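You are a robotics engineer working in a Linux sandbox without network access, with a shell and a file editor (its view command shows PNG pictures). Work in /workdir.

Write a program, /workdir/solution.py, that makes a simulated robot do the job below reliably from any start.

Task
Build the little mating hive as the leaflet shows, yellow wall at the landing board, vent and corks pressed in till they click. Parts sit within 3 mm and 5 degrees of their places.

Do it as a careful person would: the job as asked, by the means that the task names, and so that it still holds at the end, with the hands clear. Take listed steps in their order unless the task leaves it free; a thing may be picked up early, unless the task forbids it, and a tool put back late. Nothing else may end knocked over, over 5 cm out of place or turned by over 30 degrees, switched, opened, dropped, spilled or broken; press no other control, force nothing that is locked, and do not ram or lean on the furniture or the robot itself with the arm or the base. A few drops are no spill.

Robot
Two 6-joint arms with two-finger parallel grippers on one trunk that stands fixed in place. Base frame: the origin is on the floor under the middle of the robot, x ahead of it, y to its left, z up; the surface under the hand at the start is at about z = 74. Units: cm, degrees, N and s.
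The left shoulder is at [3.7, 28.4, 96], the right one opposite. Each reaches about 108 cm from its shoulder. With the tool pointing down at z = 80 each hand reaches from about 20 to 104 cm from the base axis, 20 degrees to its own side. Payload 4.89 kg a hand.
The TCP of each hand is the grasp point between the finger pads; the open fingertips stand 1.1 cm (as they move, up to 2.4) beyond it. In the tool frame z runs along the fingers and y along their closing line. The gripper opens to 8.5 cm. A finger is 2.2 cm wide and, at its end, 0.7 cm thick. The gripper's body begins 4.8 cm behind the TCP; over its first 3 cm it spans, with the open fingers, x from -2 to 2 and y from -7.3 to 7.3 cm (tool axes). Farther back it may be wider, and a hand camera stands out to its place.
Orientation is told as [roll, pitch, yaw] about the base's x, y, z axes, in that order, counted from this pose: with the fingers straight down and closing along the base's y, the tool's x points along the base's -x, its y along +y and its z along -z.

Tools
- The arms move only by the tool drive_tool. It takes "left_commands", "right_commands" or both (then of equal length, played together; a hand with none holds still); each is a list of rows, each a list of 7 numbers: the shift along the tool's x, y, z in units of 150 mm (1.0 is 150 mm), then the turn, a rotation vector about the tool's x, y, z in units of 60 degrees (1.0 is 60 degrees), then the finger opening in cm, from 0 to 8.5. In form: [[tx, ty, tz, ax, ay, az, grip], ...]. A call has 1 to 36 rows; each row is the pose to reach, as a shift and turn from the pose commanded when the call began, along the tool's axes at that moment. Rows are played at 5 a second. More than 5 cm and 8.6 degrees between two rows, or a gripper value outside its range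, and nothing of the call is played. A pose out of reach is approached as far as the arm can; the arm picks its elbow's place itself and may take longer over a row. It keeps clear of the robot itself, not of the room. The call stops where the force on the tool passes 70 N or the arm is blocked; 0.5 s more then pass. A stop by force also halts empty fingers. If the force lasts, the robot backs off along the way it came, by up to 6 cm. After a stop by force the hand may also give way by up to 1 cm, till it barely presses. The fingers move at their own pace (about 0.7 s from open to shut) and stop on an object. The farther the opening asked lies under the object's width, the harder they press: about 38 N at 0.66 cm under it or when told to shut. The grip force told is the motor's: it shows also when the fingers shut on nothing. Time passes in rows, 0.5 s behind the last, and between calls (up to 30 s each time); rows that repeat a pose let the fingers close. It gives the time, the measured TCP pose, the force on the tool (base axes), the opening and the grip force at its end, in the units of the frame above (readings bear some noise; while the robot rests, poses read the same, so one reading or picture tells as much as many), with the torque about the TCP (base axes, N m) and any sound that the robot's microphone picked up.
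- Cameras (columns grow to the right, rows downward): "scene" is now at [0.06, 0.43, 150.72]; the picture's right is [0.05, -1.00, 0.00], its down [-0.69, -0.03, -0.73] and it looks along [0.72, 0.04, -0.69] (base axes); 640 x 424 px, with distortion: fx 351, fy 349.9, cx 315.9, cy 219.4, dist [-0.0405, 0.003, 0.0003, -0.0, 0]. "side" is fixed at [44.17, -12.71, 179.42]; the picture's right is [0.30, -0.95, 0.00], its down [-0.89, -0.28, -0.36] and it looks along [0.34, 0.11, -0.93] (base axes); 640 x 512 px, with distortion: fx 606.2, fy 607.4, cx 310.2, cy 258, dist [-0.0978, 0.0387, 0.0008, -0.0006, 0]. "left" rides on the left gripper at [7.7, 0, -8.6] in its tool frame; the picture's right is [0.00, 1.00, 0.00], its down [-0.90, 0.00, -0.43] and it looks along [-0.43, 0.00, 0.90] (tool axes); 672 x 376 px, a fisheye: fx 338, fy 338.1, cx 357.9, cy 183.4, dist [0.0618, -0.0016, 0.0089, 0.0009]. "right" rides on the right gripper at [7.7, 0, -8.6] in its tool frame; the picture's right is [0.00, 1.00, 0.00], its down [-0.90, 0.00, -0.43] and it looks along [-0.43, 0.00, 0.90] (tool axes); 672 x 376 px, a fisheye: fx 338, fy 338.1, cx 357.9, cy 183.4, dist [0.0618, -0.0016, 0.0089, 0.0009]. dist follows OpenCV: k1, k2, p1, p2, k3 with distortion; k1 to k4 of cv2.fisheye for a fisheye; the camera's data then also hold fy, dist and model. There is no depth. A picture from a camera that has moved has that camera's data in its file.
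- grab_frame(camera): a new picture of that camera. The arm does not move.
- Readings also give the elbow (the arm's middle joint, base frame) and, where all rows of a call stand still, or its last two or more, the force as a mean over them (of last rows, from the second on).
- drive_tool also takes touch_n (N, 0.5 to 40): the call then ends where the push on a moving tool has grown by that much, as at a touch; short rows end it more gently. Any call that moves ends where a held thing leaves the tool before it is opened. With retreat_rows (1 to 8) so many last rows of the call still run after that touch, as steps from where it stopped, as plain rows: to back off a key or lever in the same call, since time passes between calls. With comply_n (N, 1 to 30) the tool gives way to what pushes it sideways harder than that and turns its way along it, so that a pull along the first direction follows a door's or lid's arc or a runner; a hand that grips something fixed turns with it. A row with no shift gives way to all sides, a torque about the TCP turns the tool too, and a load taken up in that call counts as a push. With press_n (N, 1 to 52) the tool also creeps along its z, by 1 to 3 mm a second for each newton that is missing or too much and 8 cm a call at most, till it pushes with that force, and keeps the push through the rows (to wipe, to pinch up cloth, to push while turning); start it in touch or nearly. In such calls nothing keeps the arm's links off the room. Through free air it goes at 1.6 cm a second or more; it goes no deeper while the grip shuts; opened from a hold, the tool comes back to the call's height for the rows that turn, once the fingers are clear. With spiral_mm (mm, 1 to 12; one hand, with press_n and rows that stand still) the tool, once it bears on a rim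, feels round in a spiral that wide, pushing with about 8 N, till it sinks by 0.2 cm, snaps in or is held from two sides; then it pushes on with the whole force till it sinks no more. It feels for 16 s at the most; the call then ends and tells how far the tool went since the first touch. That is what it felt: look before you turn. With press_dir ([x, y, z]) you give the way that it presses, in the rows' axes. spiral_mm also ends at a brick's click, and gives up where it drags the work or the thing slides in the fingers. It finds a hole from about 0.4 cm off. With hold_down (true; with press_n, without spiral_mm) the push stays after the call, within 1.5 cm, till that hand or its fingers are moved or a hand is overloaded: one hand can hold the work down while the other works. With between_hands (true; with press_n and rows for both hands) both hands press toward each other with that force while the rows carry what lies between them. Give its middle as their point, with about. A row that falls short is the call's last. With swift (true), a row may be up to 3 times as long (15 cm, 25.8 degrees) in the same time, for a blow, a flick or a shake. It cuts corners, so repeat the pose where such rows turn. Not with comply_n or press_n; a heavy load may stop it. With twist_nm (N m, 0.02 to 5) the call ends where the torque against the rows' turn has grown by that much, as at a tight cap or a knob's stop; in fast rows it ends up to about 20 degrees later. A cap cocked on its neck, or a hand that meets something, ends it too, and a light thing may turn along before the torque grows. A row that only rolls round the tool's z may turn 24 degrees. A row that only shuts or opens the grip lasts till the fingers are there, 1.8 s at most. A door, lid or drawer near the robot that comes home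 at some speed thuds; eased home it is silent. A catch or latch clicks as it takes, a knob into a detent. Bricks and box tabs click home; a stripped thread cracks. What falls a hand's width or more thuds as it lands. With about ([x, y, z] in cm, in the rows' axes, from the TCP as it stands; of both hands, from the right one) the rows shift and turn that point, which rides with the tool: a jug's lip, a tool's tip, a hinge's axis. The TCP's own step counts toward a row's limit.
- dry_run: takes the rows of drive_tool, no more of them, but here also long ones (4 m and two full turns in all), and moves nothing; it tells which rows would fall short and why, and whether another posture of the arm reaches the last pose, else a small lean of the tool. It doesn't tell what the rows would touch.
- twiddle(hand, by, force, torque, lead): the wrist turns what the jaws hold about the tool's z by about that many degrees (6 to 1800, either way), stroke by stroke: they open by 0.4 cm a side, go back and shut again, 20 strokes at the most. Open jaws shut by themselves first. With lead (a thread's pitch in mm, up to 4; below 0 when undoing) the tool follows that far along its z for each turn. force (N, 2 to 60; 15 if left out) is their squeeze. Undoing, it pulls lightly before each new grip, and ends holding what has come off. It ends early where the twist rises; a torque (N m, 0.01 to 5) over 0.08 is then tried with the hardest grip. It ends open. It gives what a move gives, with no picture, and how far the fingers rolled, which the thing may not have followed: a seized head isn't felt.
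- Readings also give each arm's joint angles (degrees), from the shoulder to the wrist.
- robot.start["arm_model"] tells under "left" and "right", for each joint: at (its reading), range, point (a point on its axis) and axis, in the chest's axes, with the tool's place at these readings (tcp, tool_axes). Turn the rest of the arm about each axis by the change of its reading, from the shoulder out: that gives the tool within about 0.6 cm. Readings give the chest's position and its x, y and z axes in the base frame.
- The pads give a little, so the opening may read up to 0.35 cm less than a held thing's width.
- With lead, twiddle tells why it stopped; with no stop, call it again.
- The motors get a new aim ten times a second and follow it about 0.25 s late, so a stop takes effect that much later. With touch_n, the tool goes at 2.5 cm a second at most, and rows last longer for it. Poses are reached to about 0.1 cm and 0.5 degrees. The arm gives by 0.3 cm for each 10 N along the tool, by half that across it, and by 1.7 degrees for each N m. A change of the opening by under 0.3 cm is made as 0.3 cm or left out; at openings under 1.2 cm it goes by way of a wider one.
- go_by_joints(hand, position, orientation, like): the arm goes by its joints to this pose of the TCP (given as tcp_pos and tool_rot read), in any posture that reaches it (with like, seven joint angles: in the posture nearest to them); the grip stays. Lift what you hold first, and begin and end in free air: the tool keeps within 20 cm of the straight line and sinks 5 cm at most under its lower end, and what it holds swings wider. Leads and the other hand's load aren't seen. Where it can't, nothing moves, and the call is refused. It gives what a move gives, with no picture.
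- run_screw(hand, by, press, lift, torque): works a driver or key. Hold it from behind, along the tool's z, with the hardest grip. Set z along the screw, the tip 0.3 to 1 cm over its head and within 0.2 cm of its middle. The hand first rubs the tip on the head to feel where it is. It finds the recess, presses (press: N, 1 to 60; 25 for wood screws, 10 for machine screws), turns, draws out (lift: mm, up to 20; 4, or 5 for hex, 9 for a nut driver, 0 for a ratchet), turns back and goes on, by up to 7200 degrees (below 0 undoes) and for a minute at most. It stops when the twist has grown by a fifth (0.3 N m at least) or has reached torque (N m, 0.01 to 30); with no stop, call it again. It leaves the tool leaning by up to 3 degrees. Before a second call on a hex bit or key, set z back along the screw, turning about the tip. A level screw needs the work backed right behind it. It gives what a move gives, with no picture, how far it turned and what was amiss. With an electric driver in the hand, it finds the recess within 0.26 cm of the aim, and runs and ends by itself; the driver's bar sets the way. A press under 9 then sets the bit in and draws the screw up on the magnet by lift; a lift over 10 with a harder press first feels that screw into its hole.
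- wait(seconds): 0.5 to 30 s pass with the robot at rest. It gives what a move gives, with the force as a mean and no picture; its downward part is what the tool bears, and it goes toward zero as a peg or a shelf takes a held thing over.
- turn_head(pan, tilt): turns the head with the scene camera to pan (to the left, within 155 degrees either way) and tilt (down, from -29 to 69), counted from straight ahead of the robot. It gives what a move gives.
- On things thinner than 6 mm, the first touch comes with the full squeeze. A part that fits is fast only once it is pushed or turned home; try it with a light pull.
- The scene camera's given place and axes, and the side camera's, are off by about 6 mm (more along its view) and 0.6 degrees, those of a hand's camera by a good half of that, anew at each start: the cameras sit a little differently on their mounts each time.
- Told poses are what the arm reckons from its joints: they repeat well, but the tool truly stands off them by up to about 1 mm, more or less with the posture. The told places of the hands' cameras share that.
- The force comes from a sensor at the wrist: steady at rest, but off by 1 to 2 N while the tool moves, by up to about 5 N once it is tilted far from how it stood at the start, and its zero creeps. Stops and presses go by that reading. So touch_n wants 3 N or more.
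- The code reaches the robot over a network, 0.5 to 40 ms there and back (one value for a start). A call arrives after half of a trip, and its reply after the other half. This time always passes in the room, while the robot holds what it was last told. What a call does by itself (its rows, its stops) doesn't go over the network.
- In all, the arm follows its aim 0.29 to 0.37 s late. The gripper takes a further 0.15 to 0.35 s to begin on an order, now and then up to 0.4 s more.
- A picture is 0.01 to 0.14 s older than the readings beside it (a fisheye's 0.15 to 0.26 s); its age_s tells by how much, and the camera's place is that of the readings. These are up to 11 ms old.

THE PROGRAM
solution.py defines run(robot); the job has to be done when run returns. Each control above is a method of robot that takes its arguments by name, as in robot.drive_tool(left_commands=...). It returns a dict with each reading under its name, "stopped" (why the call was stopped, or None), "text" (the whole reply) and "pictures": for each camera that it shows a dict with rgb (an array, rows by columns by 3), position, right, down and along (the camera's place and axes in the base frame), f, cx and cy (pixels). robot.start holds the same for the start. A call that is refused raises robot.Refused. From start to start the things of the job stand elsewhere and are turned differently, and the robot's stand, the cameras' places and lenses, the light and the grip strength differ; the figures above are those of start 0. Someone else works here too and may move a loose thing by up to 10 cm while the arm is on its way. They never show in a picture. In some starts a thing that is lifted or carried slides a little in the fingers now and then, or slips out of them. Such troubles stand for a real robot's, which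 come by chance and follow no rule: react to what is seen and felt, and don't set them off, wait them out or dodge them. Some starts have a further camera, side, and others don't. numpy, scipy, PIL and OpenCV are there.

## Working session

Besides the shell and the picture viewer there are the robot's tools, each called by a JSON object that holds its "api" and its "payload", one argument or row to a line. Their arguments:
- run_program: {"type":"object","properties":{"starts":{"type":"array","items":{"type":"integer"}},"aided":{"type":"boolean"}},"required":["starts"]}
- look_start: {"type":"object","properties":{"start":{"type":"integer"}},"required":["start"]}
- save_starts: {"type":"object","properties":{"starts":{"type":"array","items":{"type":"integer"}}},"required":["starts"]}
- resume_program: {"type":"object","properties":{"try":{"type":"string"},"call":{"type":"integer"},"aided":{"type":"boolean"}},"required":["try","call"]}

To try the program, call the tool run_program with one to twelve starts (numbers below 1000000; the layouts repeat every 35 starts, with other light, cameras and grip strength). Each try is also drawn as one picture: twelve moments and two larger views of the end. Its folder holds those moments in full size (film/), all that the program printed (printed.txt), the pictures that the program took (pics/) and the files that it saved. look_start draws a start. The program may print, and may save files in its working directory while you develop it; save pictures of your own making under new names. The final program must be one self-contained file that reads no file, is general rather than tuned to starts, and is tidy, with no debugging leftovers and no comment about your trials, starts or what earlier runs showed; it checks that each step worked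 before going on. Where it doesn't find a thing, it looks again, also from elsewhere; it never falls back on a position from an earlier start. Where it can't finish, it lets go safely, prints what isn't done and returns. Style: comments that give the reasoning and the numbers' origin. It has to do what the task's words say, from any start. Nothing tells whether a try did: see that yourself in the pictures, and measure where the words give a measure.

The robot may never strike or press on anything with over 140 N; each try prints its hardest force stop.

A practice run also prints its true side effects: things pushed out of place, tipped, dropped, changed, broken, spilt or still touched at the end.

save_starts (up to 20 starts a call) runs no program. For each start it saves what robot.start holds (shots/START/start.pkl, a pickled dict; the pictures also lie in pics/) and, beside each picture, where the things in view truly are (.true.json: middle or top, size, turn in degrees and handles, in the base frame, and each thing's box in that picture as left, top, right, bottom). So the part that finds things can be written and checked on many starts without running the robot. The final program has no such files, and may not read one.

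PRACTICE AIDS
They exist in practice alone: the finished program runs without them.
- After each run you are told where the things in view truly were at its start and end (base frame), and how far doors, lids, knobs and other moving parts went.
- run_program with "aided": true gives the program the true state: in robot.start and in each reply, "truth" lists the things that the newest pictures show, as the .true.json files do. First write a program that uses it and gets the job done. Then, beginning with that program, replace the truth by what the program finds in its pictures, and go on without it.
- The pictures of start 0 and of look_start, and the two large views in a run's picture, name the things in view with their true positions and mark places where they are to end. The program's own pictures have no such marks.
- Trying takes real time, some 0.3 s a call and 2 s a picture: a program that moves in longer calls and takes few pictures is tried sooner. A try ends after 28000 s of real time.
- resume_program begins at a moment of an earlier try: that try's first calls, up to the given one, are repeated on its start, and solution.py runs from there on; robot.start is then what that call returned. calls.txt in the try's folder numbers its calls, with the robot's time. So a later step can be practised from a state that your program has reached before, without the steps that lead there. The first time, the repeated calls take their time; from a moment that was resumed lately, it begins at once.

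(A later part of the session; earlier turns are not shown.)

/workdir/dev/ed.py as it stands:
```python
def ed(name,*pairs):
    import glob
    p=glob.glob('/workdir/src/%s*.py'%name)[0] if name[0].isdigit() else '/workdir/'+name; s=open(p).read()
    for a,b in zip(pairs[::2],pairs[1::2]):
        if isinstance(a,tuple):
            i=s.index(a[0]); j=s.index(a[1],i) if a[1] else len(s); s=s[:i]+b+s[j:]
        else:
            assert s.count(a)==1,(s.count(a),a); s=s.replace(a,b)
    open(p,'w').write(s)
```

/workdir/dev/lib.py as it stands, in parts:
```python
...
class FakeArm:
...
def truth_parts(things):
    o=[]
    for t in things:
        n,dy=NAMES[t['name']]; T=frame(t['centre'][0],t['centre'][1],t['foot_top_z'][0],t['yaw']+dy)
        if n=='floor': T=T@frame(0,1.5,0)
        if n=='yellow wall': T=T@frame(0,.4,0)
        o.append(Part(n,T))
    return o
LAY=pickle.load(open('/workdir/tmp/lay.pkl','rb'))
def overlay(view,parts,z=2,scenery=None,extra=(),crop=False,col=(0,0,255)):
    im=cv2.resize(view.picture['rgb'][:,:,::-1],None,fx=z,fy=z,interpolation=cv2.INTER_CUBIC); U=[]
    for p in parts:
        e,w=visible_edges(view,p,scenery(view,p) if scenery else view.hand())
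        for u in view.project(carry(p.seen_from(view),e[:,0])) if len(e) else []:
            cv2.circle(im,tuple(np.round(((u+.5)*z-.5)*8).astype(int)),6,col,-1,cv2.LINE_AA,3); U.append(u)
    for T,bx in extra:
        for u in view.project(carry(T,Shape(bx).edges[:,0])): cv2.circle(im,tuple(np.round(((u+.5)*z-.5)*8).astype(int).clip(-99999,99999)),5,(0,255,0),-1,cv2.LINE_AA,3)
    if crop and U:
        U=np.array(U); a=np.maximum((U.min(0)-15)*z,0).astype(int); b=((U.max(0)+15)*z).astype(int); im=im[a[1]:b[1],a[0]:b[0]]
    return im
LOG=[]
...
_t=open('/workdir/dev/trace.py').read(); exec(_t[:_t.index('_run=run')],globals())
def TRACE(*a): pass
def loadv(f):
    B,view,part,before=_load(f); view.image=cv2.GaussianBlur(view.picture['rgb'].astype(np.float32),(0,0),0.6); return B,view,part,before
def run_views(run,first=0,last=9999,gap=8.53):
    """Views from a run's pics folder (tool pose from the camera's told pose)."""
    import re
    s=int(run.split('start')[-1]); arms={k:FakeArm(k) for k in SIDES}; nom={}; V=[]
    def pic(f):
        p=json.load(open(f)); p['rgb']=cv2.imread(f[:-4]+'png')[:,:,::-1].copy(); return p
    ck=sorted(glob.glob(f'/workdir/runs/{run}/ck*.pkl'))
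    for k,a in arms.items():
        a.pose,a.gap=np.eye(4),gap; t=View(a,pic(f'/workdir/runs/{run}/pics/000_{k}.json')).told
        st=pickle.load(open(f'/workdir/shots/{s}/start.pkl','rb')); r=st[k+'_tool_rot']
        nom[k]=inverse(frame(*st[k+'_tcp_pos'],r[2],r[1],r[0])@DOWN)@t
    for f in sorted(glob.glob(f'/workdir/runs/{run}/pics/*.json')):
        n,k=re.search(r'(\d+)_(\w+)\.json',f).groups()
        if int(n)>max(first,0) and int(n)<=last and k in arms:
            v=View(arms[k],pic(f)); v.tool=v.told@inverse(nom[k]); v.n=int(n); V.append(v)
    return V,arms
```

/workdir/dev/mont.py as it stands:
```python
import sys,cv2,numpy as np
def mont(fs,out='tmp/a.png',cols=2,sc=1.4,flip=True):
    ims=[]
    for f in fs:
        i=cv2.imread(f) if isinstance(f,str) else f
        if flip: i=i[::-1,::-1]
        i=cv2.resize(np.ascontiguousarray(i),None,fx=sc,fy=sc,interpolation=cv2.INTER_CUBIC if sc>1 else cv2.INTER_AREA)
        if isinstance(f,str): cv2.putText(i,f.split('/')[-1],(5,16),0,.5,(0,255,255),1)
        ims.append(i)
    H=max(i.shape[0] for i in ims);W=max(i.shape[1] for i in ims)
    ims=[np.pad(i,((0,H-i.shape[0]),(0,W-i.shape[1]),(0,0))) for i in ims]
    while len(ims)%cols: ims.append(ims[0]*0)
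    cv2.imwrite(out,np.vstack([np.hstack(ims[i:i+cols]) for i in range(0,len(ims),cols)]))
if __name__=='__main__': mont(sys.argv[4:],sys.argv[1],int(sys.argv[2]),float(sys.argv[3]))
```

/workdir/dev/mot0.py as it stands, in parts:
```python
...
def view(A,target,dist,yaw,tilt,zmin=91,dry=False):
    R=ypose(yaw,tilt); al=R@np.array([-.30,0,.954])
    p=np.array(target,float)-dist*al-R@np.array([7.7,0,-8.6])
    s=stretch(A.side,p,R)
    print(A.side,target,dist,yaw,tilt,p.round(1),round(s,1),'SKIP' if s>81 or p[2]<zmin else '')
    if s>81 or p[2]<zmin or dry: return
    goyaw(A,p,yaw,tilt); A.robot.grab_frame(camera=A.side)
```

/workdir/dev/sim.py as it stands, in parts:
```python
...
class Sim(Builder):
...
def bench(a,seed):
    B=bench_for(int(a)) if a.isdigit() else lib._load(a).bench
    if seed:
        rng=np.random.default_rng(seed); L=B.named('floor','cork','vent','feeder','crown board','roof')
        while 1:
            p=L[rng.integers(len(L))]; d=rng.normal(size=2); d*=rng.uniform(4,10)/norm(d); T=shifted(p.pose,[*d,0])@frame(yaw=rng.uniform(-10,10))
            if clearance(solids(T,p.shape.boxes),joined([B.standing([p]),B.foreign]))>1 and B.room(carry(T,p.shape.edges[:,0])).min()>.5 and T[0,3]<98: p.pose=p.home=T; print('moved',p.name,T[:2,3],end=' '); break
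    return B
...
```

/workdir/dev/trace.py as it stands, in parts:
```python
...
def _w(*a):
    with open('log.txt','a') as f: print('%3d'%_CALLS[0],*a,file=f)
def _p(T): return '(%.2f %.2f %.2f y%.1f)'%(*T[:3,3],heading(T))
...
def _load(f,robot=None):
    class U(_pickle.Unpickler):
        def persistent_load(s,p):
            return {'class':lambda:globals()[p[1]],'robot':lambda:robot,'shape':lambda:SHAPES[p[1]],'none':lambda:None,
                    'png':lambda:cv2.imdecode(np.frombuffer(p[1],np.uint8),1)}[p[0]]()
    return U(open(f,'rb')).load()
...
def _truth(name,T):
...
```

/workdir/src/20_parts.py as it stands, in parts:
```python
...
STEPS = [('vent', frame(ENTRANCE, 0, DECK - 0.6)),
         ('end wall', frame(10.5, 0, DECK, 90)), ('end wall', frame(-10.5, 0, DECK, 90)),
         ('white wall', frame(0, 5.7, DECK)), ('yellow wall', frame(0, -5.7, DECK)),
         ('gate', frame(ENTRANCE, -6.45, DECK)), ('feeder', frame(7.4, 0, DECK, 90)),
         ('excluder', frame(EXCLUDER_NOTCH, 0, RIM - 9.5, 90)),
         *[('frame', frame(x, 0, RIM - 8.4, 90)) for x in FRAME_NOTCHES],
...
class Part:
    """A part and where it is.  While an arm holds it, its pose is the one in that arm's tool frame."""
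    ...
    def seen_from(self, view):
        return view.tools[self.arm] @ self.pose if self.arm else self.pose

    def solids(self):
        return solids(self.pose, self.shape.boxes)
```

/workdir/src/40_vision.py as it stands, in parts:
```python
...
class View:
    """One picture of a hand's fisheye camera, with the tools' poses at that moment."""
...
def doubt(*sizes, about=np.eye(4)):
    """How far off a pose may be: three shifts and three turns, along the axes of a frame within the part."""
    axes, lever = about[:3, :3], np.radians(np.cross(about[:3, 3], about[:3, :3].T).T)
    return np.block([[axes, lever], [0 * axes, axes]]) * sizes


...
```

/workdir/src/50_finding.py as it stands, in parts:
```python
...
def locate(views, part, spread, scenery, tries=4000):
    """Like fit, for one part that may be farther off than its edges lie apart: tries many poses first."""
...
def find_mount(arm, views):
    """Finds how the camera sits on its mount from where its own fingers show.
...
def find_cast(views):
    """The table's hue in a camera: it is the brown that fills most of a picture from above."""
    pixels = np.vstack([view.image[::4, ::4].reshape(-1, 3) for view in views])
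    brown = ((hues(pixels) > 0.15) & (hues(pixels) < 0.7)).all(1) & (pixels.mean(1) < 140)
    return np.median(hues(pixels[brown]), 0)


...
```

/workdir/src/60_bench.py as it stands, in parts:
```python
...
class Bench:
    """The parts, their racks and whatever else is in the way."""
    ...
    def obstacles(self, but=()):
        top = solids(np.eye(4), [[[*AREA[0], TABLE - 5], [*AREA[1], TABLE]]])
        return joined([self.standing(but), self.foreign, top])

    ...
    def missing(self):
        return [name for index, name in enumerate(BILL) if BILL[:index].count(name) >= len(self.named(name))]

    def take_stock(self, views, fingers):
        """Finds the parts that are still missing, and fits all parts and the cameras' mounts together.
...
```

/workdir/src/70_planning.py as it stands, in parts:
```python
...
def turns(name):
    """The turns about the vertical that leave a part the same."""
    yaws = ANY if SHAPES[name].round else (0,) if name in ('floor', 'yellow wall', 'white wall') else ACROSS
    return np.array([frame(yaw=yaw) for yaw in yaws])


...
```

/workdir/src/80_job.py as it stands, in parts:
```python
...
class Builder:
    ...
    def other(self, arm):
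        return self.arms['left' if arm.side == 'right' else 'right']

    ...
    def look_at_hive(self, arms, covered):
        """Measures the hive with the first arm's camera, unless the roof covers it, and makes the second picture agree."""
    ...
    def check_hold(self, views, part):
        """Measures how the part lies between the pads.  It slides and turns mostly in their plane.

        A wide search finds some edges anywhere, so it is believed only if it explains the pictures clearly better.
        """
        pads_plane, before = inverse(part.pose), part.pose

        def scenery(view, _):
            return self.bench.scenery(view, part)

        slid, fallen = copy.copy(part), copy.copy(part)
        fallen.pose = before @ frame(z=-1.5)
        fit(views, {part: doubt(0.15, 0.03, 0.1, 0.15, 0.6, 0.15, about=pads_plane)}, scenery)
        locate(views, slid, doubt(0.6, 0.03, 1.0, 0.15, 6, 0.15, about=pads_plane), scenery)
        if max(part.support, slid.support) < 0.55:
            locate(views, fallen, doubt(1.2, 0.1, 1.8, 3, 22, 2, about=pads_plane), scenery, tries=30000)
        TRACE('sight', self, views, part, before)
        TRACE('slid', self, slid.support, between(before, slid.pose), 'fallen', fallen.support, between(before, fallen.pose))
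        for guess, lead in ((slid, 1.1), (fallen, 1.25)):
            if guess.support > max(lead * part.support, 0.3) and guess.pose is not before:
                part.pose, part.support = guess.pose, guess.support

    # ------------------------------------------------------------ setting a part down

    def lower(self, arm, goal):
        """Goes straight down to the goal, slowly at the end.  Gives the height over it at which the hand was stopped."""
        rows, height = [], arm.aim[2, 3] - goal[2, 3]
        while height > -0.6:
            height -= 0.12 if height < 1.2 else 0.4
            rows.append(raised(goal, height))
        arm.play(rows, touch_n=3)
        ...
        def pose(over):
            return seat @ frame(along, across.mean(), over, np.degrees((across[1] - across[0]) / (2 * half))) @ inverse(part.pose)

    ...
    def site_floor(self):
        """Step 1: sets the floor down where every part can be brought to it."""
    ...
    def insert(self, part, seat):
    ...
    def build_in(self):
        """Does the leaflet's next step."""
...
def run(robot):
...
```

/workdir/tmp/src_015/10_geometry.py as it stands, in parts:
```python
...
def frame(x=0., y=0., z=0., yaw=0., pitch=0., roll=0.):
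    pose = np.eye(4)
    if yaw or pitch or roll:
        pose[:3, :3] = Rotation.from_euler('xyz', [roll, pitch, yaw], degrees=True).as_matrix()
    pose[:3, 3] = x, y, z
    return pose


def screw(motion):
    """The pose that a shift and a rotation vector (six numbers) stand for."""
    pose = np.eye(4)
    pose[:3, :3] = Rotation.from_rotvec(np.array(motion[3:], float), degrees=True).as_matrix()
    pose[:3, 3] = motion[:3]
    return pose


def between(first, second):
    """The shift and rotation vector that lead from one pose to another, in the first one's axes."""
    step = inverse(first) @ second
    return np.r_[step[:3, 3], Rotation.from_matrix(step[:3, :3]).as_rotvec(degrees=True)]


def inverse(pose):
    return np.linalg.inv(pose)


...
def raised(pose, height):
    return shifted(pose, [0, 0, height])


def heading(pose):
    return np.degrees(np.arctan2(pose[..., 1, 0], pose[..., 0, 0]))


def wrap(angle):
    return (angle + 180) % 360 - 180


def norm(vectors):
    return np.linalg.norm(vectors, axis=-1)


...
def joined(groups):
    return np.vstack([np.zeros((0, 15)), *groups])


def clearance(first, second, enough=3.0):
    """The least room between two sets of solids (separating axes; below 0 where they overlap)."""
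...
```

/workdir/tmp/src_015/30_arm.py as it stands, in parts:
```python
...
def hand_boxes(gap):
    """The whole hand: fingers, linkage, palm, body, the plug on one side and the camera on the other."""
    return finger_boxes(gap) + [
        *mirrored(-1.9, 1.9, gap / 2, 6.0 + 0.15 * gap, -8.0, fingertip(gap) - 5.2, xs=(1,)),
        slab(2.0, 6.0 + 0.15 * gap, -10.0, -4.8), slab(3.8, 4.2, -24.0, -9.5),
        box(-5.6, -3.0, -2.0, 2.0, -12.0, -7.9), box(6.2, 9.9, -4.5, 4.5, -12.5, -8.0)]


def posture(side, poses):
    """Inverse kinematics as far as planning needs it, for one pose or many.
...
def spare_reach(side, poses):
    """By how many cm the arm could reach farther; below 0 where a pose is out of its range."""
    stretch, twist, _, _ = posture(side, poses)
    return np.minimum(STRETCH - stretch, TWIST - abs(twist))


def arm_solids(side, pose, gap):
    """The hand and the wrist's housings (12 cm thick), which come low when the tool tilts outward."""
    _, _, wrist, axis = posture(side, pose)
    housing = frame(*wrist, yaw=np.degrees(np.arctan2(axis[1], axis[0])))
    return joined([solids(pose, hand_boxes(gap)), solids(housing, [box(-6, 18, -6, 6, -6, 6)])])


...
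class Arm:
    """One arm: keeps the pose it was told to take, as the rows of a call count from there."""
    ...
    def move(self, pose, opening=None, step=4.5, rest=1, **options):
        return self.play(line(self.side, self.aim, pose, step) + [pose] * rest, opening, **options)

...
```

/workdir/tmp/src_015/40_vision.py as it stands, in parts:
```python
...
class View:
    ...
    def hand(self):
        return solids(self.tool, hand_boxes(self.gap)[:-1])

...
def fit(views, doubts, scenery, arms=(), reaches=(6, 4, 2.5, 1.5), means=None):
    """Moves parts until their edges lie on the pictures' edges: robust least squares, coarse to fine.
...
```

```bash
cd /workdir && cat > tmp/e4.py <<'EOF'
import sys; sys.path.insert(0,'dev')
from ed import ed
ed('80', ("        slid, fallen = copy.copy(part)", "    # ------------------------------------------------------------ setting a part down"),
'''        fit(views, {part: doubt(0.15, 0.03, 0.1, 0.15, 0.6, 0.15, about=pads_plane)}, scenery)
        TRACE('sight', self, views, part, before)
        for sunk, sizes, tries in ((0, (0.6, 0.03, 1.0, 0.15, 6, 0.15), 4000), (1.5, (1.2, 0.1, 1.8, 3, 22, 2), 30000)):
            guess = Part(part.name, before @ frame(z=-sunk), part.shape, part.arm)
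            locate(views, guess, doubt(*sizes, about=pads_plane), scenery, tries)
            TRACE('slid', self, guess.support, between(before, guess.pose), _truth(part.name, guess.seen_from(views[0])))
            if guess.support > max(1.12 * part.support, 0.3):
                part.pose, part.support = guess.pose, guess.support
            if part.support > 0.55:
                break

''')
ed('dev/lib.py', ("def loadv(f):", "def run_views"), '''def fixview(view,B=None):
    view.image=cv2.GaussianBlur(view.picture['rgb'].astype(np.float32),(0,0),0.6)
    if not hasattr(view,'tools'): view.tools={view.arm:view.tool}; view.hands=solids(view.tool,hand_boxes(view.gap)[:-1]); view.mount=np.zeros(6)
    view.tool=view.tools[view.arm]; return view
def loadv(f,many=False):
    B,views,part,before=_load(f); views=[fixview(v) for v in (views if isinstance(views,list) else [views])]
    return B,views if many else views[0],part,before
''', "t=View(a,pic(f'/workdir/runs/{run}/pics/000_{k}.json')).told", "t=View(a,pic(f'/workdir/runs/{run}/pics/000_{k}.json'),[a]).told",
 "v=View(arms[k],pic(f)); v.tool=v.told@inverse(nom[k]); v.n=int(n); V.append(v)",
 "a=arms[k]; a.pose=View(a,pic(f),[a]).told@inverse(nom[k]); v=View(a,pic(f),[a]); v.tool=a.pose; v.n=int(n); V.append(v)",
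 "else view.hand())", "else view.hands)", "def TRACE(*a): pass", "def TRACE(*a): pass")
EOF
./py tmp/e4.py; cat dev/sim.py; cat dev/build.py
```

```text
"""dev: planning-only simulation (perfect perception), python dev/sim.py LAYOUT|ckfile [seed]"""
from lib import *
import lib
class SimArm(Arm):
    def __init__(s,side,B):
        s.side,s.B=side,B; s.holding=0.; s.heard=set(); s.aim=s.pose=tool(55,25 if side=='left' else -25,108); s.opening=s.gap=8.5; s.stopped=s.force=None
    def play(s,poses,opening=None,**o):
        if opening is not None: s.opening=s.gap=opening
        for p in poses:
            d=between(s.aim,p); assert norm(d[:3])<5 and norm(d[3:])<8.6,d
            if spare_reach(s.side,p)<-.45: s.B.notes.append('REACH %.1f'%spare_reach(s.side,p))
            s.aim=s.pose=p
        if 'press_n' in o: s.heard.add('snap')
        return True
    def grasp(s,w): s.holding=s.gap=w; return True
class Sim(Builder):
    def __init__(s,bench):
        s.bench=bench; s.arms={k:SimArm(k,s) for k in SIDES}; s.hive=bench.named('floor')[0]; s.built=0; s.astray=[]; s.notes=[]
    def look(s,arm): return None
    def confirm(s,*a): pass
    def check_hold(s,*a): pass
    def recheck(s): raise SystemError
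    def seat_pose(s,v,n,seat): return s.hive.pose@seat
    def lower(s,arm,goal): arm.move(goal); return 0
    def feel_in(s,arm,seat,e,drop=0): arm.move(raised(seat,drop)@inverse(s.held(arm).pose)); return True
    def take(s,part,plan):
        g=plan.grip.pose; t=np.degrees(np.arccos(-g[2,2]))
        if s.built>=len(STEPS) or STEPS[s.built][0]!=part.name or t>20 or plan.drop or plan.cost>3: s.notes.append('%s:%s%.0f%s/%.1f'%(part.name[:5],plan.side[0],t,' d%.1f'%plan.drop if plan.drop else '',plan.cost))
        return Builder.take(s,part,plan)
def bench(a,seed):
    B=bench_for(int(a)) if a.isdigit() else lib._load(a).bench
    if seed:
        rng=np.random.default_rng(seed); L=B.named('floor','cork','vent','feeder','crown board','roof')
        while 1:
            p=L[rng.integers(len(L))]; d=rng.normal(size=2); d*=rng.uniform(4,10)/norm(d); T=shifted(p.pose,[*d,0])@frame(yaw=rng.uniform(-10,10))
            if clearance(solids(T,p.shape.boxes),joined([B.standing([p]),B.foreign]))>1 and B.room(carry(T,p.shape.edges[:,0])).min()>.5 and T[0,3]<98: p.pose=p.home=T; print('moved',p.name,T[:2,3],end=' '); break
    return B
if __name__=='__main__':
  seed=int(sys.argv[1])
  for a in sys.argv[2:]:
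    S=Sim(bench(a,seed and seed+int(a))); t=time.time()
    try:
        S.site_floor(); t1=time.time()-t; S.notes.append('site '+lib._p(S.hive.pose)+' %.0fs'%t1)
        while S.built<len(STEPS): S.build_in()
        S.finish(); r='ok'
    except Trouble as e: r='FAIL '+str(e)
    print(a,r,'%.0fs'%(time.time()-t),*S.notes,flush=True)
"""dev: concatenates src/*.py (and optionally dev tails; a .pkl argument is a checkpoint to resume) into solution.py"""
import sys,glob,os
def source(*args):
    ck=[os.path.abspath(a) for a in args if a.endswith('.pkl')]; tails=[a for a in args if a.endswith('.py')]
    s=''.join(open(f).read() for f in sorted(glob.glob('/workdir/src/*.py')))
    if tails: return s+'\n\nRESUME=%r\n'%(ck[0] if ck else None)+''.join('\n\n'+open(t).read() for t in tails)
    return ''.join(l for l in s.splitlines(True) if not l.strip().startswith(('TRACE(','LOG.append(')))
if __name__=='__main__':
    s=source(*sys.argv[1:]); compile(s,'solution.py','exec'); open('/workdir/solution.py','w').write(s); print(len(s.splitlines()),'lines')
```

```bash
cd /workdir && cat > tmp/e5.py <<'EOF'
import sys; sys.path.insert(0,'dev')
from ed import ed
ed('dev/sim.py', "    def confirm(s,*a): pass", """    def look_at_hive(s,arms,covered):
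        if len(arms)<2: s.notes.append('NOWATCH%d'%s.built)
        return []
    def confirm(s,*a): pass""")
EOF
./py tmp/e5.py; (./py dev/sim.py 0 $(seq 0 2 34) > tmp/s0.txt 2>&1 &  ./py dev/sim.py 0 $(seq 1 2 34) > tmp/s1.txt 2>&1; wait); cat tmp/s0.txt tmp/s1.txt | cut -c1-220
cat > dev/x_slide.py <<'EOF'
_rng=np.random.default_rng(int(_time.time()*1000)%100000); _grasp=Arm.grasp
def _g(s,width):
    if width in(1.0,0.6,1.7) and _rng.random()<0.55:
        deep=3.2 if width==1.0 and s.opening==3.0 else 1.1
        up=_rng.uniform(0,0.75)*deep; a=_rng.uniform(-1,1)*(14 if up>1.6 else 4)
        _w('INDUCED up %.2f turn %.1f'%(up,a)); s.move(raised(s.aim,up)@screw([0,0,0,0,a,0]),step=.5,rest=3)
    return _grasp(s,width)
Arm.grasp=_g
EOF
./py dev/build.py dev/trace.py dev/x_slide.py
```

```text
0 ok 15s cork:l0/0.0 floor:r0/0.2 site (71.00 6.50 74.00 y180.0) 10s exclu:r0 d0.5/0.5 frame:r15 d0.5/1.7 frame:r0 d0.5/1.3 frame:r0 d0.5/0.8 frame:r0 d0.5/0.5
2 FAIL no free way for the right arm 10s feede:r0/0.2 floor:r0/0.2 site (72.00 6.50 74.00 y180.0) 9s vent:l30/2.8
4 ok 17s feede:l0/0.1 cork:r15/0.6 floor:l0/0.3 site (71.00 20.00 74.00 y0.0) 6s exclu:r15 d0.5/2.0 frame:r0 d0.5/1.3 frame:r15 d0.5/1.4 frame:r15 d0.5/1.4 frame:r15 d0.5/1.6
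6 FAIL no free way for the left arm 13s floor:l0/0.0 site (66.00 -19.00 74.00 y-90.0) 9s
8 ok 14s cork:r0/0.0 floor:r0/0.1 site (71.00 6.50 74.00 y180.0) 7s vent:r33/4.1 exclu:r0 d0.5/0.5 frame:r15 d0.5/1.7 frame:r0 d0.5/1.3 frame:r0 d0.5/0.8 frame:r0 d0.5/0.5
10 FAIL no free way for the right arm 14s feede:r0/0.2 cork:l0/0.0 cork:r0/0.0 floor:l15/0.8 site (75.00 6.50 74.00 y180.0) 12s end w:r30/4.0
12 FAIL no free way for the left arm 12s feede:r0/0.1 floor:r0/0.4 site (66.00 -29.50 74.00 y-90.0) 9s
14 ok 14s cork:l0/0.0 floor:l0/0.3 site (71.00 6.50 74.00 y180.0) 8s exclu:r0 d0.5/0.5 frame:r15 d0.5/1.7 frame:r0 d0.5/1.3 frame:r0 d0.5/0.8 frame:r0 d0.5/0.5
16 FAIL no free way for the right arm 9s floor:l0/0.2 site (75.00 11.00 74.00 y180.0) 7s end w:r30/4.4
18 FAIL no free way for the left arm 12s feede:r0/0.1 floor:l0/0.1 site (66.00 -28.00 74.00 y-90.0) 8s
20 FAIL no free way for the right arm 9s cork:l0/0.0 floor:l0/0.2 site (71.00 11.00 74.00 y180.0) 7s
22 ok 31s floor:l0/0.1 site (71.00 17.00 74.00 y-90.0) 11s end w:r30/3.7 exclu:r0 d0.5/1.0 frame:r15 d0.5/2.7 frame:r15 d0.5/1.8 frame:r15 d0.5/1.3 frame:r15 d0.5/0.9
24 ok 14s floor:l0/0.2 site (71.00 6.50 74.00 y180.0) 7s exclu:r0 d0.5/0.5 frame:r15 d0.5/1.6 frame:r0 d0.5/1.3 frame:r0 d0.5/0.8 frame:r0 d0.5/0.5
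26 ok 14s floor:r0/0.1 site (71.00 14.00 74.00 y0.0) 6s exclu:r15 d0.5/1.3 frame:r0 d0.5/0.9 frame:r0 d0.5/0.8 frame:r0 d0.5/1.1 frame:r15 d0.5/1.0
28 FAIL no free way for the left arm 12s feede:r0/0.1 floor:l0/0.0 site (65.00 -19.00 74.00 y-90.0) 8s
30 FAIL no free way for the left arm 15s floor:l0/0.1 site (65.00 -22.00 74.00 y-90.0) 8s
32 FAIL no free way for the left arm 13s feede:r0/0.1 floor:l0/0.0 site (65.00 -14.50 74.00 y-90.0) 12s
34 ok 23s cork:l0/0.0 floor:l0/0.1 site (65.00 11.00 74.00 y-90.0) 9s exclu:r0 d0.5/0.5 frame:r0 d0.5/1.2 frame:r0 d0.5/0.7 frame:r0 d0.5/0.7 frame:r0 d0.5/0.4
1 ok 14s cork:r0/0.0 floor:r0/0.2 site (71.00 6.50 74.00 y180.0) 9s exclu:r0 d0.5/0.5 frame:r15 d0.5/1.7 frame:r0 d0.5/1.2 frame:r0 d0.5/0.8 frame:r0 d0.5/0.5
3 ok 17s floor:l0/0.0 site (66.00 11.00 74.00 y-90.0) 6s exclu:r0 d0.5/0.5 frame:r0 d0.5/1.3 frame:r0 d0.5/0.8 frame:r0 d0.5/0.7 frame:r0 d0.5/0.4
5 ok 16s cork:l0/0.0 floor:r0/0.2 site (71.00 6.50 74.00 y180.0) 10s exclu:r0 d0.5/0.5 frame:r15 d0.5/1.7 frame:r0 d0.5/1.3 frame:r0 d0.5/0.8 frame:r0 d0.5/0.5
7 FAIL no free way for the left arm 12s feede:r0/0.0 floor:r0/0.3 site (66.00 -28.00 74.00 y-90.0) 8s
9 FAIL no free way for the left arm 10s feede:r0/0.1 floor:l0/0.1 site (71.00 -25.00 74.00 y-90.0) 7s
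11 ok 15s cork:r0/0.0 floor:l0/0.2 site (71.00 6.50 74.00 y180.0) 10s exclu:r0 d0.5/0.5 frame:r15 d0.5/1.7 frame:r0 d0.5/1.3 frame:r0 d0.5/0.7 frame:r0 d0.5/0.5
13 FAIL no free way for the left arm 12s feede:r0/0.0 floor:l0/0.1 site (66.00 -14.50 74.00 y-90.0) 11s
15 FAIL no free way for the left arm 12s feede:r0/0.0 floor:l0/0.1 site (66.00 -28.00 74.00 y-90.0) 8s
17 FAIL no free way for the left arm 12s feede:r0/0.1 floor:l0/0.1 site (66.00 -28.00 74.00 y-90.0) 9s
19 FAIL no free way for the left arm 10s floor:l0/0.1 site (66.00 -14.50 74.00 y-90.0) 8s
21 FAIL no free way for the right arm 11s cork:l0/0.0 floor:l0/0.2 site (71.00 11.00 74.00 y180.0) 9s
23 FAIL no free way for the left arm 16s feede:r0/0.1 floor:l0/0.4 site (66.00 -14.50 74.00 y-90.0) 12s exclu:r0 d0.5/0.5
25 FAIL no free way for the left arm 13s feede:r0/0.0 floor:l0/0.1 site (65.00 -28.00 74.00 y-90.0) 9s
27 FAIL no free way for the left arm 12s feede:r0/0.1 floor:l0/0.0 site (65.00 -14.50 74.00 y-90.0) 11s
29 ok 26s cork:l0/0.0 floor:l0/0.0 site (65.00 11.00 74.00 y-90.0) 10s exclu:r0 d0.5/0.5 frame:r0 d0.5/1.2 frame:r0 d0.5/0.7 frame:r0 d0.5/0.7 frame:r0 d0.5/0.4 cork:l21/1.4
31 FAIL no free way for the left arm 12s feede:r0/0.1 floor:l0/0.1 site (65.00 -28.00 74.00 y-90.0) 9s
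33 FAIL no free way for the left arm 12s floor:l0/0.1 site (65.00 -19.00 74.00 y-90.0) 7s
1831 lines
```

```bash
cd /workdir && cat > tmp/dbg.py <<'EOF'
from sim import *
import traceback
for a in sys.argv[1:]:
    S=Sim(bench(a,0))
    try:
        S.site_floor()
        while S.built<len(STEPS): S.build_in()
    except Trouble as e:
        print(a,S.built,e,[f.name for f in traceback.extract_tb(e.__traceback__)])
        for k,m in S.arms.items(): print(k,lib._p(m.aim),m.aim[:3,2],posture(k,m.aim)[:2], clearance(arm_solids(k,m.aim,8.5),S.bench.obstacles()))
EOF
./py tmp/dbg.py 6 2 16 20
```

```text
6 3 no free way for the left arm ['<module>', 'build_in', 'insert', 'bring', 'take', 'take', 'use', 'park', 'travel']
left (56.33 1.17 103.76 y135.0) [ 0.35 -0.35 -0.87] (np.float64(48.7438300432369), np.float64(-18.594597210087507)) 3.0
right (65.37 -8.50 89.63 y180.0) [ 0.26 -0.   -0.97] (np.float64(53.80492229715434), np.float64(-19.929377036571037)) 3.0
2 5 no free way for the right arm ['<module>', 'build_in', 'insert', 'bring', 'take', 'take', 'use', 'park', 'travel']
left (62.33 22.27 103.76 y135.0) [ 0.35 -0.35 -0.87] (np.float64(45.590109423408805), np.float64(-42.716885768170705)) 3.0
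right (71.37 12.20 89.63 y180.0) [ 0.26 -0.   -0.97] (np.float64(70.98999398340752), np.float64(-32.50143963649342)) 3.0
16 5 no free way for the right arm ['<module>', 'build_in', 'insert', 'bring', 'take', 'take', 'use', 'park', 'travel']
left (65.33 26.77 103.76 y135.0) [ 0.35 -0.35 -0.87] (np.float64(47.527396123051616), np.float64(-47.80853104888654)) 3.0
right (74.37 16.70 89.63 y180.0) [ 0.26 -0.   -0.97] (np.float64(76.20510625295373), np.float64(-33.91222867210873)) 3.0
20 5 no free way for the right arm ['<module>', 'build_in', 'insert', 'bring', 'take', 'take', 'use', 'park', 'travel']
left (61.33 26.77 103.76 y135.0) [ 0.35 -0.35 -0.87] (np.float64(44.12399682606878), np.float64(-48.42540816755213)) 3.0
right (70.37 16.70 89.63 y180.0) [ 0.26 -0.   -0.97] (np.float64(73.3678100091186), np.float64(-35.50147058621302)) 3.0
```

```bash
cd /workdir && cat > tmp/e6.py <<'EOF'
import sys; sys.path.insert(0,'dev')
from ed import ed
ed('80', "        spots = []\n        for yaw, distance in itertools.product(range(-120, 121, 15), (28, 35)):",
 """        swept = joined([arm_solids(arm.side, raised(arm.aim, height), arm.gap) for height in (5, 0, -7, -14)])
        spots = []
        for yaw, distance in itertools.product(range(-120, 121, 15), (30, 36, 42)):""",
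 """            # The spot has to lie well to one side of the holding arm.
            if sign * (eye - middle)[:2] @ [outward[1], -outward[0]] > 18 and spare_reach(other.side, spot) > 1:
""", """            # The spot has to lie well to one side of the holding arm, and out of that hand's way up and down.
            if (sign * (eye - middle)[:2] @ [outward[1], -outward[0]] > 18 and spare_reach(other.side, spot) > 1
                    and clearance(arm_solids(other.side, spot, 8.5), swept, 5) > 4):
""")
EOF
./py tmp/e6.py; (./py dev/sim.py 0 $(seq 0 2 34) > tmp/s0.txt 2>&1 &  ./py dev/sim.py 0 $(seq 1 2 34) > tmp/s1.txt 2>&1; wait); cat tmp/s0.txt tmp/s1.txt | sed 's/ \(exclu\|frame\):[^ ]* d0.5[^ ]*//g' | cut -c1-220;  ./py dev/build.py dev/trace.py dev/x_slide.py
```

```text
0 ok 18s cork:l0/0.0 floor:r0/0.2 site (71.00 6.50 74.00 y180.0) 10s
2 ok 15s feede:r0/0.2 floor:r0/0.2 site (72.00 6.50 74.00 y180.0) 8s vent:l30/2.8
4 ok 16s feede:l0/0.1 cork:r15/0.6 floor:l0/0.3 site (71.00 20.00 74.00 y0.0) 9s
6 ok 17s floor:l0/0.0 site (66.00 -19.00 74.00 y-90.0) 9s
8 ok 15s cork:r0/0.0 floor:r0/0.1 site (71.00 6.50 74.00 y180.0) 8s vent:r33/4.1
10 ok 15s feede:r0/0.2 cork:l0/0.0 cork:r0/0.0 floor:l15/0.8 site (75.00 6.50 74.00 y180.0) 8s end w:r30/4.0
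12 ok 15s feede:r0/0.1 floor:r0/0.4 site (66.00 -29.50 74.00 y-90.0) 8s
14 ok 15s cork:l0/0.0 floor:l0/0.3 site (71.00 6.50 74.00 y180.0) 8s
16 ok 13s floor:l0/0.2 site (75.00 11.00 74.00 y180.0) 6s end w:r30/4.4
18 ok 15s feede:r0/0.1 floor:l0/0.1 site (66.00 -28.00 74.00 y-90.0) 8s
20 ok 15s cork:l0/0.0 floor:l0/0.2 site (71.00 11.00 74.00 y180.0) 8s
22 ok 15s floor:l0/0.1 site (71.00 17.00 74.00 y-90.0) 7s end w:r30/3.7
24 ok 15s floor:l0/0.2 site (71.00 6.50 74.00 y180.0) 8s
26 ok 14s floor:r0/0.1 site (71.00 14.00 74.00 y0.0) 7s
28 ok 15s feede:r0/0.1 floor:l0/0.0 site (65.00 -19.00 74.00 y-90.0) 8s
30 ok 15s floor:l0/0.1 site (65.00 -22.00 74.00 y-90.0) 8s
32 ok 16s feede:r0/0.1 floor:l0/0.0 site (65.00 -14.50 74.00 y-90.0) 9s
34 ok 16s cork:l0/0.0 floor:l0/0.1 site (65.00 11.00 74.00 y-90.0) 8s
1 ok 16s cork:r0/0.0 floor:r0/0.2 site (71.00 6.50 74.00 y180.0) 9s
3 ok 15s floor:l0/0.0 site (66.00 11.00 74.00 y-90.0) 7s
5 ok 16s cork:l0/0.0 floor:r0/0.2 site (71.00 6.50 74.00 y180.0) 9s
7 ok 16s feede:r0/0.0 floor:r0/0.3 site (66.00 -28.00 74.00 y-90.0) 9s
9 ok 14s feede:r0/0.1 floor:l0/0.1 site (71.00 -25.00 74.00 y-90.0) 7s
11 ok 15s cork:r0/0.0 floor:l0/0.2 site (71.00 6.50 74.00 y180.0) 8s
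13 ok 19s feede:r0/0.0 floor:l0/0.1 site (66.00 -14.50 74.00 y-90.0) 11s
15 ok 14s feede:r0/0.0 floor:l0/0.1 site (66.00 -28.00 74.00 y-90.0) 8s
17 ok 16s feede:r0/0.1 floor:l0/0.1 site (66.00 -28.00 74.00 y-90.0) 9s
19 ok 18s floor:l0/0.1 site (66.00 -14.50 74.00 y-90.0) 10s
21 ok 15s cork:l0/0.0 floor:l0/0.2 site (71.00 11.00 74.00 y180.0) 8s
23 ok 19s feede:r0/0.1 floor:l0/0.4 site (66.00 -14.50 74.00 y-90.0) 11s
25 ok 15s feede:r0/0.0 floor:l0/0.1 site (65.00 -28.00 74.00 y-90.0) 8s
27 ok 16s feede:r0/0.1 floor:l0/0.0 site (65.00 -14.50 74.00 y-90.0) 9s
29 ok 18s cork:l0/0.0 floor:l0/0.0 site (65.00 11.00 74.00 y-90.0) 9s cork:l21/1.4
31 ok 14s feede:r0/0.1 floor:l0/0.1 site (65.00 -28.00 74.00 y-90.0) 8s
33 ok 14s floor:l0/0.1 site (65.00 -19.00 74.00 y-90.0) 7s
1833 lines
```

{"api": "run_program", "payload": {
  "starts": [16,21,24,25],
  "aided": true
}}

```text
start 16: the program ran to its end; ended at 34 s after 18 calls; force stops 0; side effects: none; picture: runs/016_start16/film.png
truly, at the start (base frame, cm): hive floor middle [89.2, 10.4, 80.9], turned -102.0 degrees; yellow front wall middle [89.2, -10.3, 79.3], turned 180.0 degrees; white long wall middle [89.2, -6.1, 79.3], turned -180.0 degrees; end wall middle [82.8, -14.9, 79.3], turned -90.0 degrees; end wall middle [95.6, -14.9, 79.3], turned -90.0 degrees; comb frame middle [92.0, -21.8, 80.0], turned -90.0 degrees; comb frame middle [92.0, -25.4, 80.0], turned -90.0 degrees; comb frame middle [92.0, -29.0, 80.0], turned -90.0 degrees; comb frame middle [92.0, -32.6, 80.0], turned -90.0 degrees; queen excluder middle [80.8, -27.2, 79.4], turned 0.0 degrees; feeder tub middle [69.6, -15.8, 78.7], turned -126.0 degrees; entrance gate middle [70.2, -4.0, 77.2], turned -90.0 degrees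; crown board middle [90.2, 32.3, 75.1], turned -1.0 degrees; hive roof middle [88.2, 49.1, 76.9], turned 5.0 degrees; vent insert middle [69.8, 8.7, 75.0], turned 102.0 degrees; cork stopper middle [74.8, 29.0, 75.0], turned -100.0 degrees
truly, at the end (base frame, cm): hive floor middle [89.2, 10.4, 80.9], turned -102.0 degrees; yellow front wall middle [89.2, -10.3, 79.3], turned 180.0 degrees; white long wall middle [89.2, -6.1, 79.3], turned -180.0 degrees; end wall middle [82.8, -14.9, 79.3], turned -90.0 degrees; end wall middle [95.6, -14.9, 79.3], turned -90.0 degrees; comb frame middle [92.0, -21.8, 80.0], turned -90.0 degrees; comb frame middle [92.0, -25.4, 80.0], turned -90.0 degrees; comb frame middle [92.0, -29.0, 80.0], turned -90.0 degrees; comb frame middle [92.0, -32.6, 80.0], turned -90.0 degrees; queen excluder middle [80.8, -27.2, 79.4], turned 0.0 degrees; feeder tub middle [69.6, -15.8, 78.7], turned -126.0 degrees; entrance gate middle [70.2, -4.0, 77.2], turned -90.0 degrees; crown board middle [90.2, 32.3, 75.1], turned -1.0 degrees; hive roof middle [88.2, 49.1, 76.9], turned 5.0 degrees; vent insert middle [69.8, 8.7, 75.0], turned 102.0 degrees; cork stopper middle [74.8, 29.0, 75.0], turned -100.0 degrees
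   ~~~~~~~~~~~~~~~~^^^^^^^^^^^^
  File "solution.py", line 860, in <genexpr>
    vacant = (found for found in chart.candidates(shape, PAINT.get(name, 'pale'), rest)
                                 ~~~~~~~~~~~~~~~~^^^^^^^^^^^^^^^^^^^^^^^^^^^^^^^^^^^^^^
  File "solution.py", line 786, in candidates
    cv2.scaleAdd(window(point, 0), way[1] ** 2 - way[0] ** 2, edge, edge)
                 ~~~~~~^^^^^^^^^^
  File "solution.py", line 774, in window
    return layers[point[2].round(1)][channel, row:row + rows, column:column + columns]
           ~~~~~~^^^^^^^^^^^^^^^^^^^
KeyError: np.float64(77.7)

start 21: the program ran to its end; ended at 34 s after 18 calls; force stops 0; side effects: none; picture: runs/016_start21/film.png
truly, at the start (base frame, cm): hive floor middle [86.1, 10.9, 80.9], turned 102.0 degrees; yellow front wall middle [84.2, -10.3, 79.3], turned 180.0 degrees; white long wall middle [84.2, -6.1, 79.3], turned -180.0 degrees; end wall middle [77.8, -14.9, 79.3], turned -90.0 degrees; end wall middle [90.6, -14.9, 79.3], turned -90.0 degrees; comb frame middle [87.0, -21.8, 80.0], turned -90.0 degrees; comb frame middle [87.0, -25.4, 80.0], turned -90.0 degrees; comb frame middle [87.0, -29.0, 80.0], turned -90.0 degrees; comb frame middle [87.0, -32.6, 80.0], turned -90.0 degrees; queen excluder middle [75.8, -27.2, 79.4], turned 0.0 degrees; feeder tub middle [65.4, -23.4, 78.7], turned -136.0 degrees; entrance gate middle [65.2, -4.0, 77.2], turned -90.0 degrees; crown board middle [84.2, 31.9, 75.1], turned 0.0 degrees; hive roof middle [82.7, 47.5, 76.9], turned 0.0 degrees; vent insert middle [69.6, -6.9, 75.0], turned 103.0 degrees; cork stopper middle [63.4, 36.4, 75.0], turned 91.0 degrees
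truly, at the end (base frame, cm): hive floor middle [86.1, 10.9, 80.9], turned 102.0 degrees; yellow front wall middle [84.2, -10.3, 79.3], turned 180.0 degrees; white long wall middle [84.2, -6.1, 79.3], turned -180.0 degrees; end wall middle [77.8, -14.9, 79.3], turned -90.0 degrees; end wall middle [90.6, -14.9, 79.3], turned -90.0 degrees; comb frame middle [87.0, -21.8, 80.0], turned -90.0 degrees; comb frame middle [87.0, -25.4, 80.0], turned -90.0 degrees; comb frame middle [87.0, -29.0, 80.0], turned -90.0 degrees; comb frame middle [87.0, -32.6, 80.0], turned -90.0 degrees; queen excluder middle [75.8, -27.2, 79.4], turned 0.0 degrees; feeder tub middle [65.4, -23.4, 78.7], turned -136.0 degrees; entrance gate middle [65.2, -4.0, 77.2], turned -90.0 degrees; crown board middle [84.2, 31.9, 75.1], turned 0.0 degrees; hive roof middle [82.7, 47.5, 76.9], turned 0.0 degrees; vent insert middle [69.6, -6.9, 75.0], turned 103.0 degrees; cork stopper middle [63.4, 36.4, 75.0], turned 91.0 degrees
   ~~~~~~~~~~~~~~~~^^^^^^^^^^^^
  File "solution.py", line 860, in <genexpr>
    vacant = (found for found in chart.candidates(shape, PAINT.get(name, 'pale'), rest)
                                 ~~~~~~~~~~~~~~~~^^^^^^^^^^^^^^^^^^^^^^^^^^^^^^^^^^^^^^
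  File "solution.py", line 786, in candidates
    cv2.scaleAdd(window(point, 0), way[1] ** 2 - way[0] ** 2, edge, edge)
                 ~~~~~~^^^^^^^^^^
  File "solution.py", line 774, in window
    return layers[point[2].round(1)][channel, row:row + rows, column:column + columns]
           ~~~~~~^^^^^^^^^^^^^^^^^^^
KeyError: np.float64(77.7)

start 24: the program ran to its end; ended at 33 s after 18 calls; force stops 0; side effects: none; picture: runs/016_start24/film.png
truly, at the start (base frame, cm): hive floor middle [80.7, 6.7, 80.9], turned -85.0 degrees; yellow front wall middle [84.2, -15.3, 79.3], turned -180.0 degrees; white long wall middle [84.2, -11.1, 79.3], turned -180.0 degrees; end wall middle [77.8, -19.9, 79.3], turned -90.0 degrees; end wall middle [90.6, -19.9, 79.3], turned -90.0 degrees; comb frame middle [87.0, -26.8, 80.0], turned -90.0 degrees; comb frame middle [87.0, -30.4, 80.0], turned -90.0 degrees; comb frame middle [87.0, -34.0, 80.0], turned -90.0 degrees; comb frame middle [87.0, -37.6, 80.0], turned -90.0 degrees; queen excluder middle [75.8, -32.2, 79.4], turned 0.0 degrees; feeder tub middle [64.9, -21.4, 78.7], turned 171.0 degrees; entrance gate middle [65.2, -9.0, 77.2], turned -90.0 degrees; crown board middle [84.2, 26.9, 75.1], turned 0.0 degrees; hive roof middle [81.5, 44.3, 76.9], turned 3.0 degrees; vent insert middle [67.1, 1.2, 75.0], turned -63.0 degrees; cork stopper middle [66.2, 20.2, 75.0], turned 137.0 degrees
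truly, at the end (base frame, cm): hive floor middle [80.7, 6.7, 80.9], turned -85.0 degrees; yellow front wall middle [84.2, -15.3, 79.3], turned -180.0 degrees; white long wall middle [84.2, -11.1, 79.3], turned -180.0 degrees; end wall middle [77.8, -19.9, 79.3], turned -90.0 degrees; end wall middle [90.6, -19.9, 79.3], turned -90.0 degrees; comb frame middle [87.0, -26.8, 80.0], turned -90.0 degrees; comb frame middle [87.0, -30.4, 80.0], turned -90.0 degrees; comb frame middle [87.0, -34.0, 80.0], turned -90.0 degrees; comb frame middle [87.0, -37.6, 80.0], turned -90.0 degrees; queen excluder middle [75.8, -32.2, 79.4], turned 0.0 degrees; feeder tub middle [64.9, -21.4, 78.7], turned 171.0 degrees; entrance gate middle [65.2, -9.0, 77.2], turned -90.0 degrees; crown board middle [84.2, 26.9, 75.1], turned 0.0 degrees; hive roof middle [81.5, 44.3, 76.9], turned 3.0 degrees; vent insert middle [67.1, 1.2, 75.0], turned -63.0 degrees; cork stopper middle [66.2, 20.2, 75.0], turned 137.0 degrees
   ~~~~~~~~~~~~~~~~^^^^^^^^^^^^
  File "solution.py", line 860, in <genexpr>
    vacant = (found for found in chart.candidates(shape, PAINT.get(name, 'pale'), rest)
                                 ~~~~~~~~~~~~~~~~^^^^^^^^^^^^^^^^^^^^^^^^^^^^^^^^^^^^^^
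  File "solution.py", line 786, in candidates
    cv2.scaleAdd(window(point, 0), way[1] ** 2 - way[0] ** 2, edge, edge)
                 ~~~~~~^^^^^^^^^^
  File "solution.py", line 774, in window
    return layers[point[2].round(1)][channel, row:row + rows, column:column + columns]
           ~~~~~~^^^^^^^^^^^^^^^^^^^
KeyError: np.float64(77.7)

start 25: the program ran to its end; ended at 33 s after 18 calls; force stops 0; side effects: none; picture: runs/016_start25/film.png
truly, at the start (base frame, cm): hive floor middle [82.6, 15.9, 80.9], turned -87.0 degrees; yellow front wall middle [84.2, -5.3, 79.3], turned 180.0 degrees; white long wall middle [84.2, -1.1, 79.3], turned -180.0 degrees; end wall middle [77.8, -9.9, 79.3], turned -90.0 degrees; end wall middle [90.6, -9.9, 79.3], turned -90.0 degrees; comb frame middle [87.0, -16.8, 80.0], turned -90.0 degrees; comb frame middle [87.0, -20.4, 80.0], turned -90.0 degrees; comb frame middle [87.0, -24.0, 80.0], turned -90.0 degrees; comb frame middle [87.0, -27.6, 80.0], turned -90.0 degrees; queen excluder middle [75.8, -22.2, 79.4], turned 0.0 degrees; feeder tub middle [66.4, -18.3, 78.7], turned 99.0 degrees; entrance gate middle [65.2, 1.0, 77.2], turned -90.0 degrees; crown board middle [79.7, 36.0, 75.1], turned 0.0 degrees; hive roof middle [79.8, 54.0, 76.9], turned 3.0 degrees; vent insert middle [66.6, 12.0, 75.0], turned -110.0 degrees; cork stopper middle [68.3, 19.1, 75.0], turned -70.0 degrees
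truly, at the end (base frame, cm): hive floor middle [82.6, 15.9, 80.9], turned -87.0 degrees; yellow front wall middle [84.2, -5.3, 79.3], turned 180.0 degrees; white long wall middle [84.2, -1.1, 79.3], turned -180.0 degrees; end wall middle [77.8, -9.9, 79.3], turned -90.0 degrees; end wall middle [90.6, -9.9, 79.3], turned -90.0 degrees; comb frame middle [87.0, -16.8, 80.0], turned -90.0 degrees; comb frame middle [87.0, -20.4, 80.0], turned -90.0 degrees; comb frame middle [87.0, -24.0, 80.0], turned -90.0 degrees; comb frame middle [87.0, -27.6, 80.0], turned -90.0 degrees; queen excluder middle [75.8, -22.2, 79.4], turned 0.0 degrees; feeder tub middle [66.4, -18.3, 78.7], turned 99.0 degrees; entrance gate middle [65.2, 1.0, 77.2], turned -90.0 degrees; crown board middle [79.7, 36.0, 75.1], turned 0.0 degrees; hive roof middle [79.8, 54.0, 76.9], turned 3.0 degrees; vent insert middle [66.6, 12.0, 75.0], turned -110.0 degrees; cork stopper middle [68.3, 19.1, 75.0], turned -70.0 degrees
   ~~~~~~~~~~~~~~~~^^^^^^^^^^^^
  File "solution.py", line 860, in <genexpr>
    vacant = (found for found in chart.candidates(shape, PAINT.get(name, 'pale'), rest)
                                 ~~~~~~~~~~~~~~~~^^^^^^^^^^^^^^^^^^^^^^^^^^^^^^^^^^^^^^
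  File "solution.py", line 786, in candidates
    cv2.scaleAdd(window(point, 0), way[1] ** 2 - way[0] ** 2, edge, edge)
                 ~~~~~~^^^^^^^^^^
  File "solution.py", line 774, in window
    return layers[point[2].round(1)][channel, row:row + rows, column:column + columns]
           ~~~~~~^^^^^^^^^^^^^^^^^^^
KeyError: np.float64(77.7)
```

```bash
cd /workdir && cat > tmp/e7.py <<'EOF'
import sys; sys.path.insert(0,'dev')
from ed import ed
ed('50', "        radius = norm(place[:, :2]).max()\n", "        radius, place[:, 2] = norm(place[:, :2]).max(), place[:, 2].round(1)\n", "np.unique(place[:, 2].round(1))", "np.unique(place[:, 2])")
EOF
./py tmp/e7.py; cat > dev/evalsurvey.py <<'EOF'
import sys,re,os; sys.path.insert(0,'dev')
from lib import *
import lib
def one(run):
    s=int(run.split('start')[-1]); t=time.time(); LOG.clear()
    V,arms=run_views(run,0,26); V=V[:8]; B=Bench(); fingers=[]
    for a in arms.values():
        own=[v for v in V if v.arm is a]; a.cast=find_cast(own); fingers.append(find_mount(a,own))
    B.take_stock(V,fingers); T=truth_parts(LAY[s%35]); o=[]
    for p in B.parts:
        q=min((q for q in T if q.name==p.name),key=lambda q:norm(q.pose[:2,3]-p.pose[:2,3])); e=norm(q.pose[:2,3]-p.pose[:2,3])
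        a=0 if p.shape.round else min(abs(wrap(heading(p.pose@t)-heading(q.pose))) for t in turns(p.name))
        if e>.3 or a>1.5 or p.support<.55: o.append('%s e%.2f a%.1f s%.2f'%(p.name,e,a,p.support))
    pickle.dump(' '.join(LOG),open(f'tmp/survlog_{s}.pkl','wb'))
    return '%s %.0fs missing %s pads %s foreign %d | %s'%(run,time.time()-t,B.missing(),np.array([f.support for f in fingers]),len(B.foreign),'; '.join(o))
if __name__=='__main__':
    from multiprocessing import Pool
    for r in Pool(2).imap(one,sys.argv[1:]): print(r,flush=True)
EOF
time ./py dev/evalsurvey.py $(cd runs; ls -d 015_start* 013_start*)
```

```text
013_start0 38s missing [] pads [0.54 0.55] foreign 26 | cork e27.54 a0.0 s0.64
013_start1 38s missing [] pads [0.53 0.56] foreign 27 | cork e31.73 a0.0 s0.65
013_start10 38s missing [] pads [0.52 0.58] foreign 22 | cork e10.10 a0.0 s0.67
013_start11 38s missing [] pads [0.53 0.55] foreign 24 | cork e18.11 a0.0 s0.64
013_start2 38s missing [] pads [0.53 0.53] foreign 26 | cork e12.52 a0.0 s0.62
013_start3 39s missing [] pads [0.52 0.55] foreign 26 | cork e7.41 a0.0 s0.62
013_start4 38s missing [] pads [0.5  0.59] foreign 24 | cork e9.80 a0.0 s0.61
013_start5 38s missing [] pads [0.54 0.56] foreign 24 | cork e7.83 a0.0 s0.62
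013_start6 37s missing [] pads [0.54 0.58] foreign 31 | cork e18.60 a0.0 s0.67
013_start7 37s missing [] pads [0.54 0.55] foreign 31 | cork e30.28 a0.0 s0.70
013_start8 38s missing [] pads [0.55 0.57] foreign 24 | cork e21.46 a0.0 s0.62
013_start9 38s missing [] pads [0.51 0.57] foreign 31 | cork e6.79 a0.0 s0.66
015_start12 38s missing [] pads [0.58 0.56] foreign 26 | cork e18.88 a0.0 s0.63
015_start13 37s missing [] pads [0.56 0.62] foreign 39 | cork e10.24 a0.0 s0.57
015_start14 37s missing [] pads [0.53 0.56] foreign 25 | cork e18.92 a0.0 s0.68
015_start15 37s missing [] pads [0.51 0.57] foreign 32 | cork e36.42 a0.0 s0.62
015_start16 39s missing [] pads [0.55 0.56] foreign 22 | cork e6.61 a0.0 s0.65
015_start17 38s missing [] pads [0.52 0.54] foreign 34 | cork e7.49 a0.0 s0.57
015_start18 38s missing [] pads [0.56 0.61] foreign 34 | cork e16.50 a0.0 s0.66
015_start19 39s missing [] pads [0.56 0.61] foreign 44 | cork e10.66 a0.0 s0.74
015_start20 39s missing [] pads [0.55 0.59] foreign 26 | cork e25.23 a0.0 s0.68
015_start21 38s missing [] pads [0.56 0.58] foreign 29 | cork e36.79 a0.0 s0.68
015_start22 37s missing [] pads [0.52 0.57] foreign 24 | cork e11.13 a0.0 s0.62
015_start23 37s missing [] pads [0.56 0.58] foreign 41 | cork e6.95 a0.0 s0.63
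real	7m34.339s
user	14m23.879s
sys	0m3.099s
```

```bash
cd /workdir && ./py dev/build.py dev/trace.py dev/x_slide.py
```

```text
1833 lines
```

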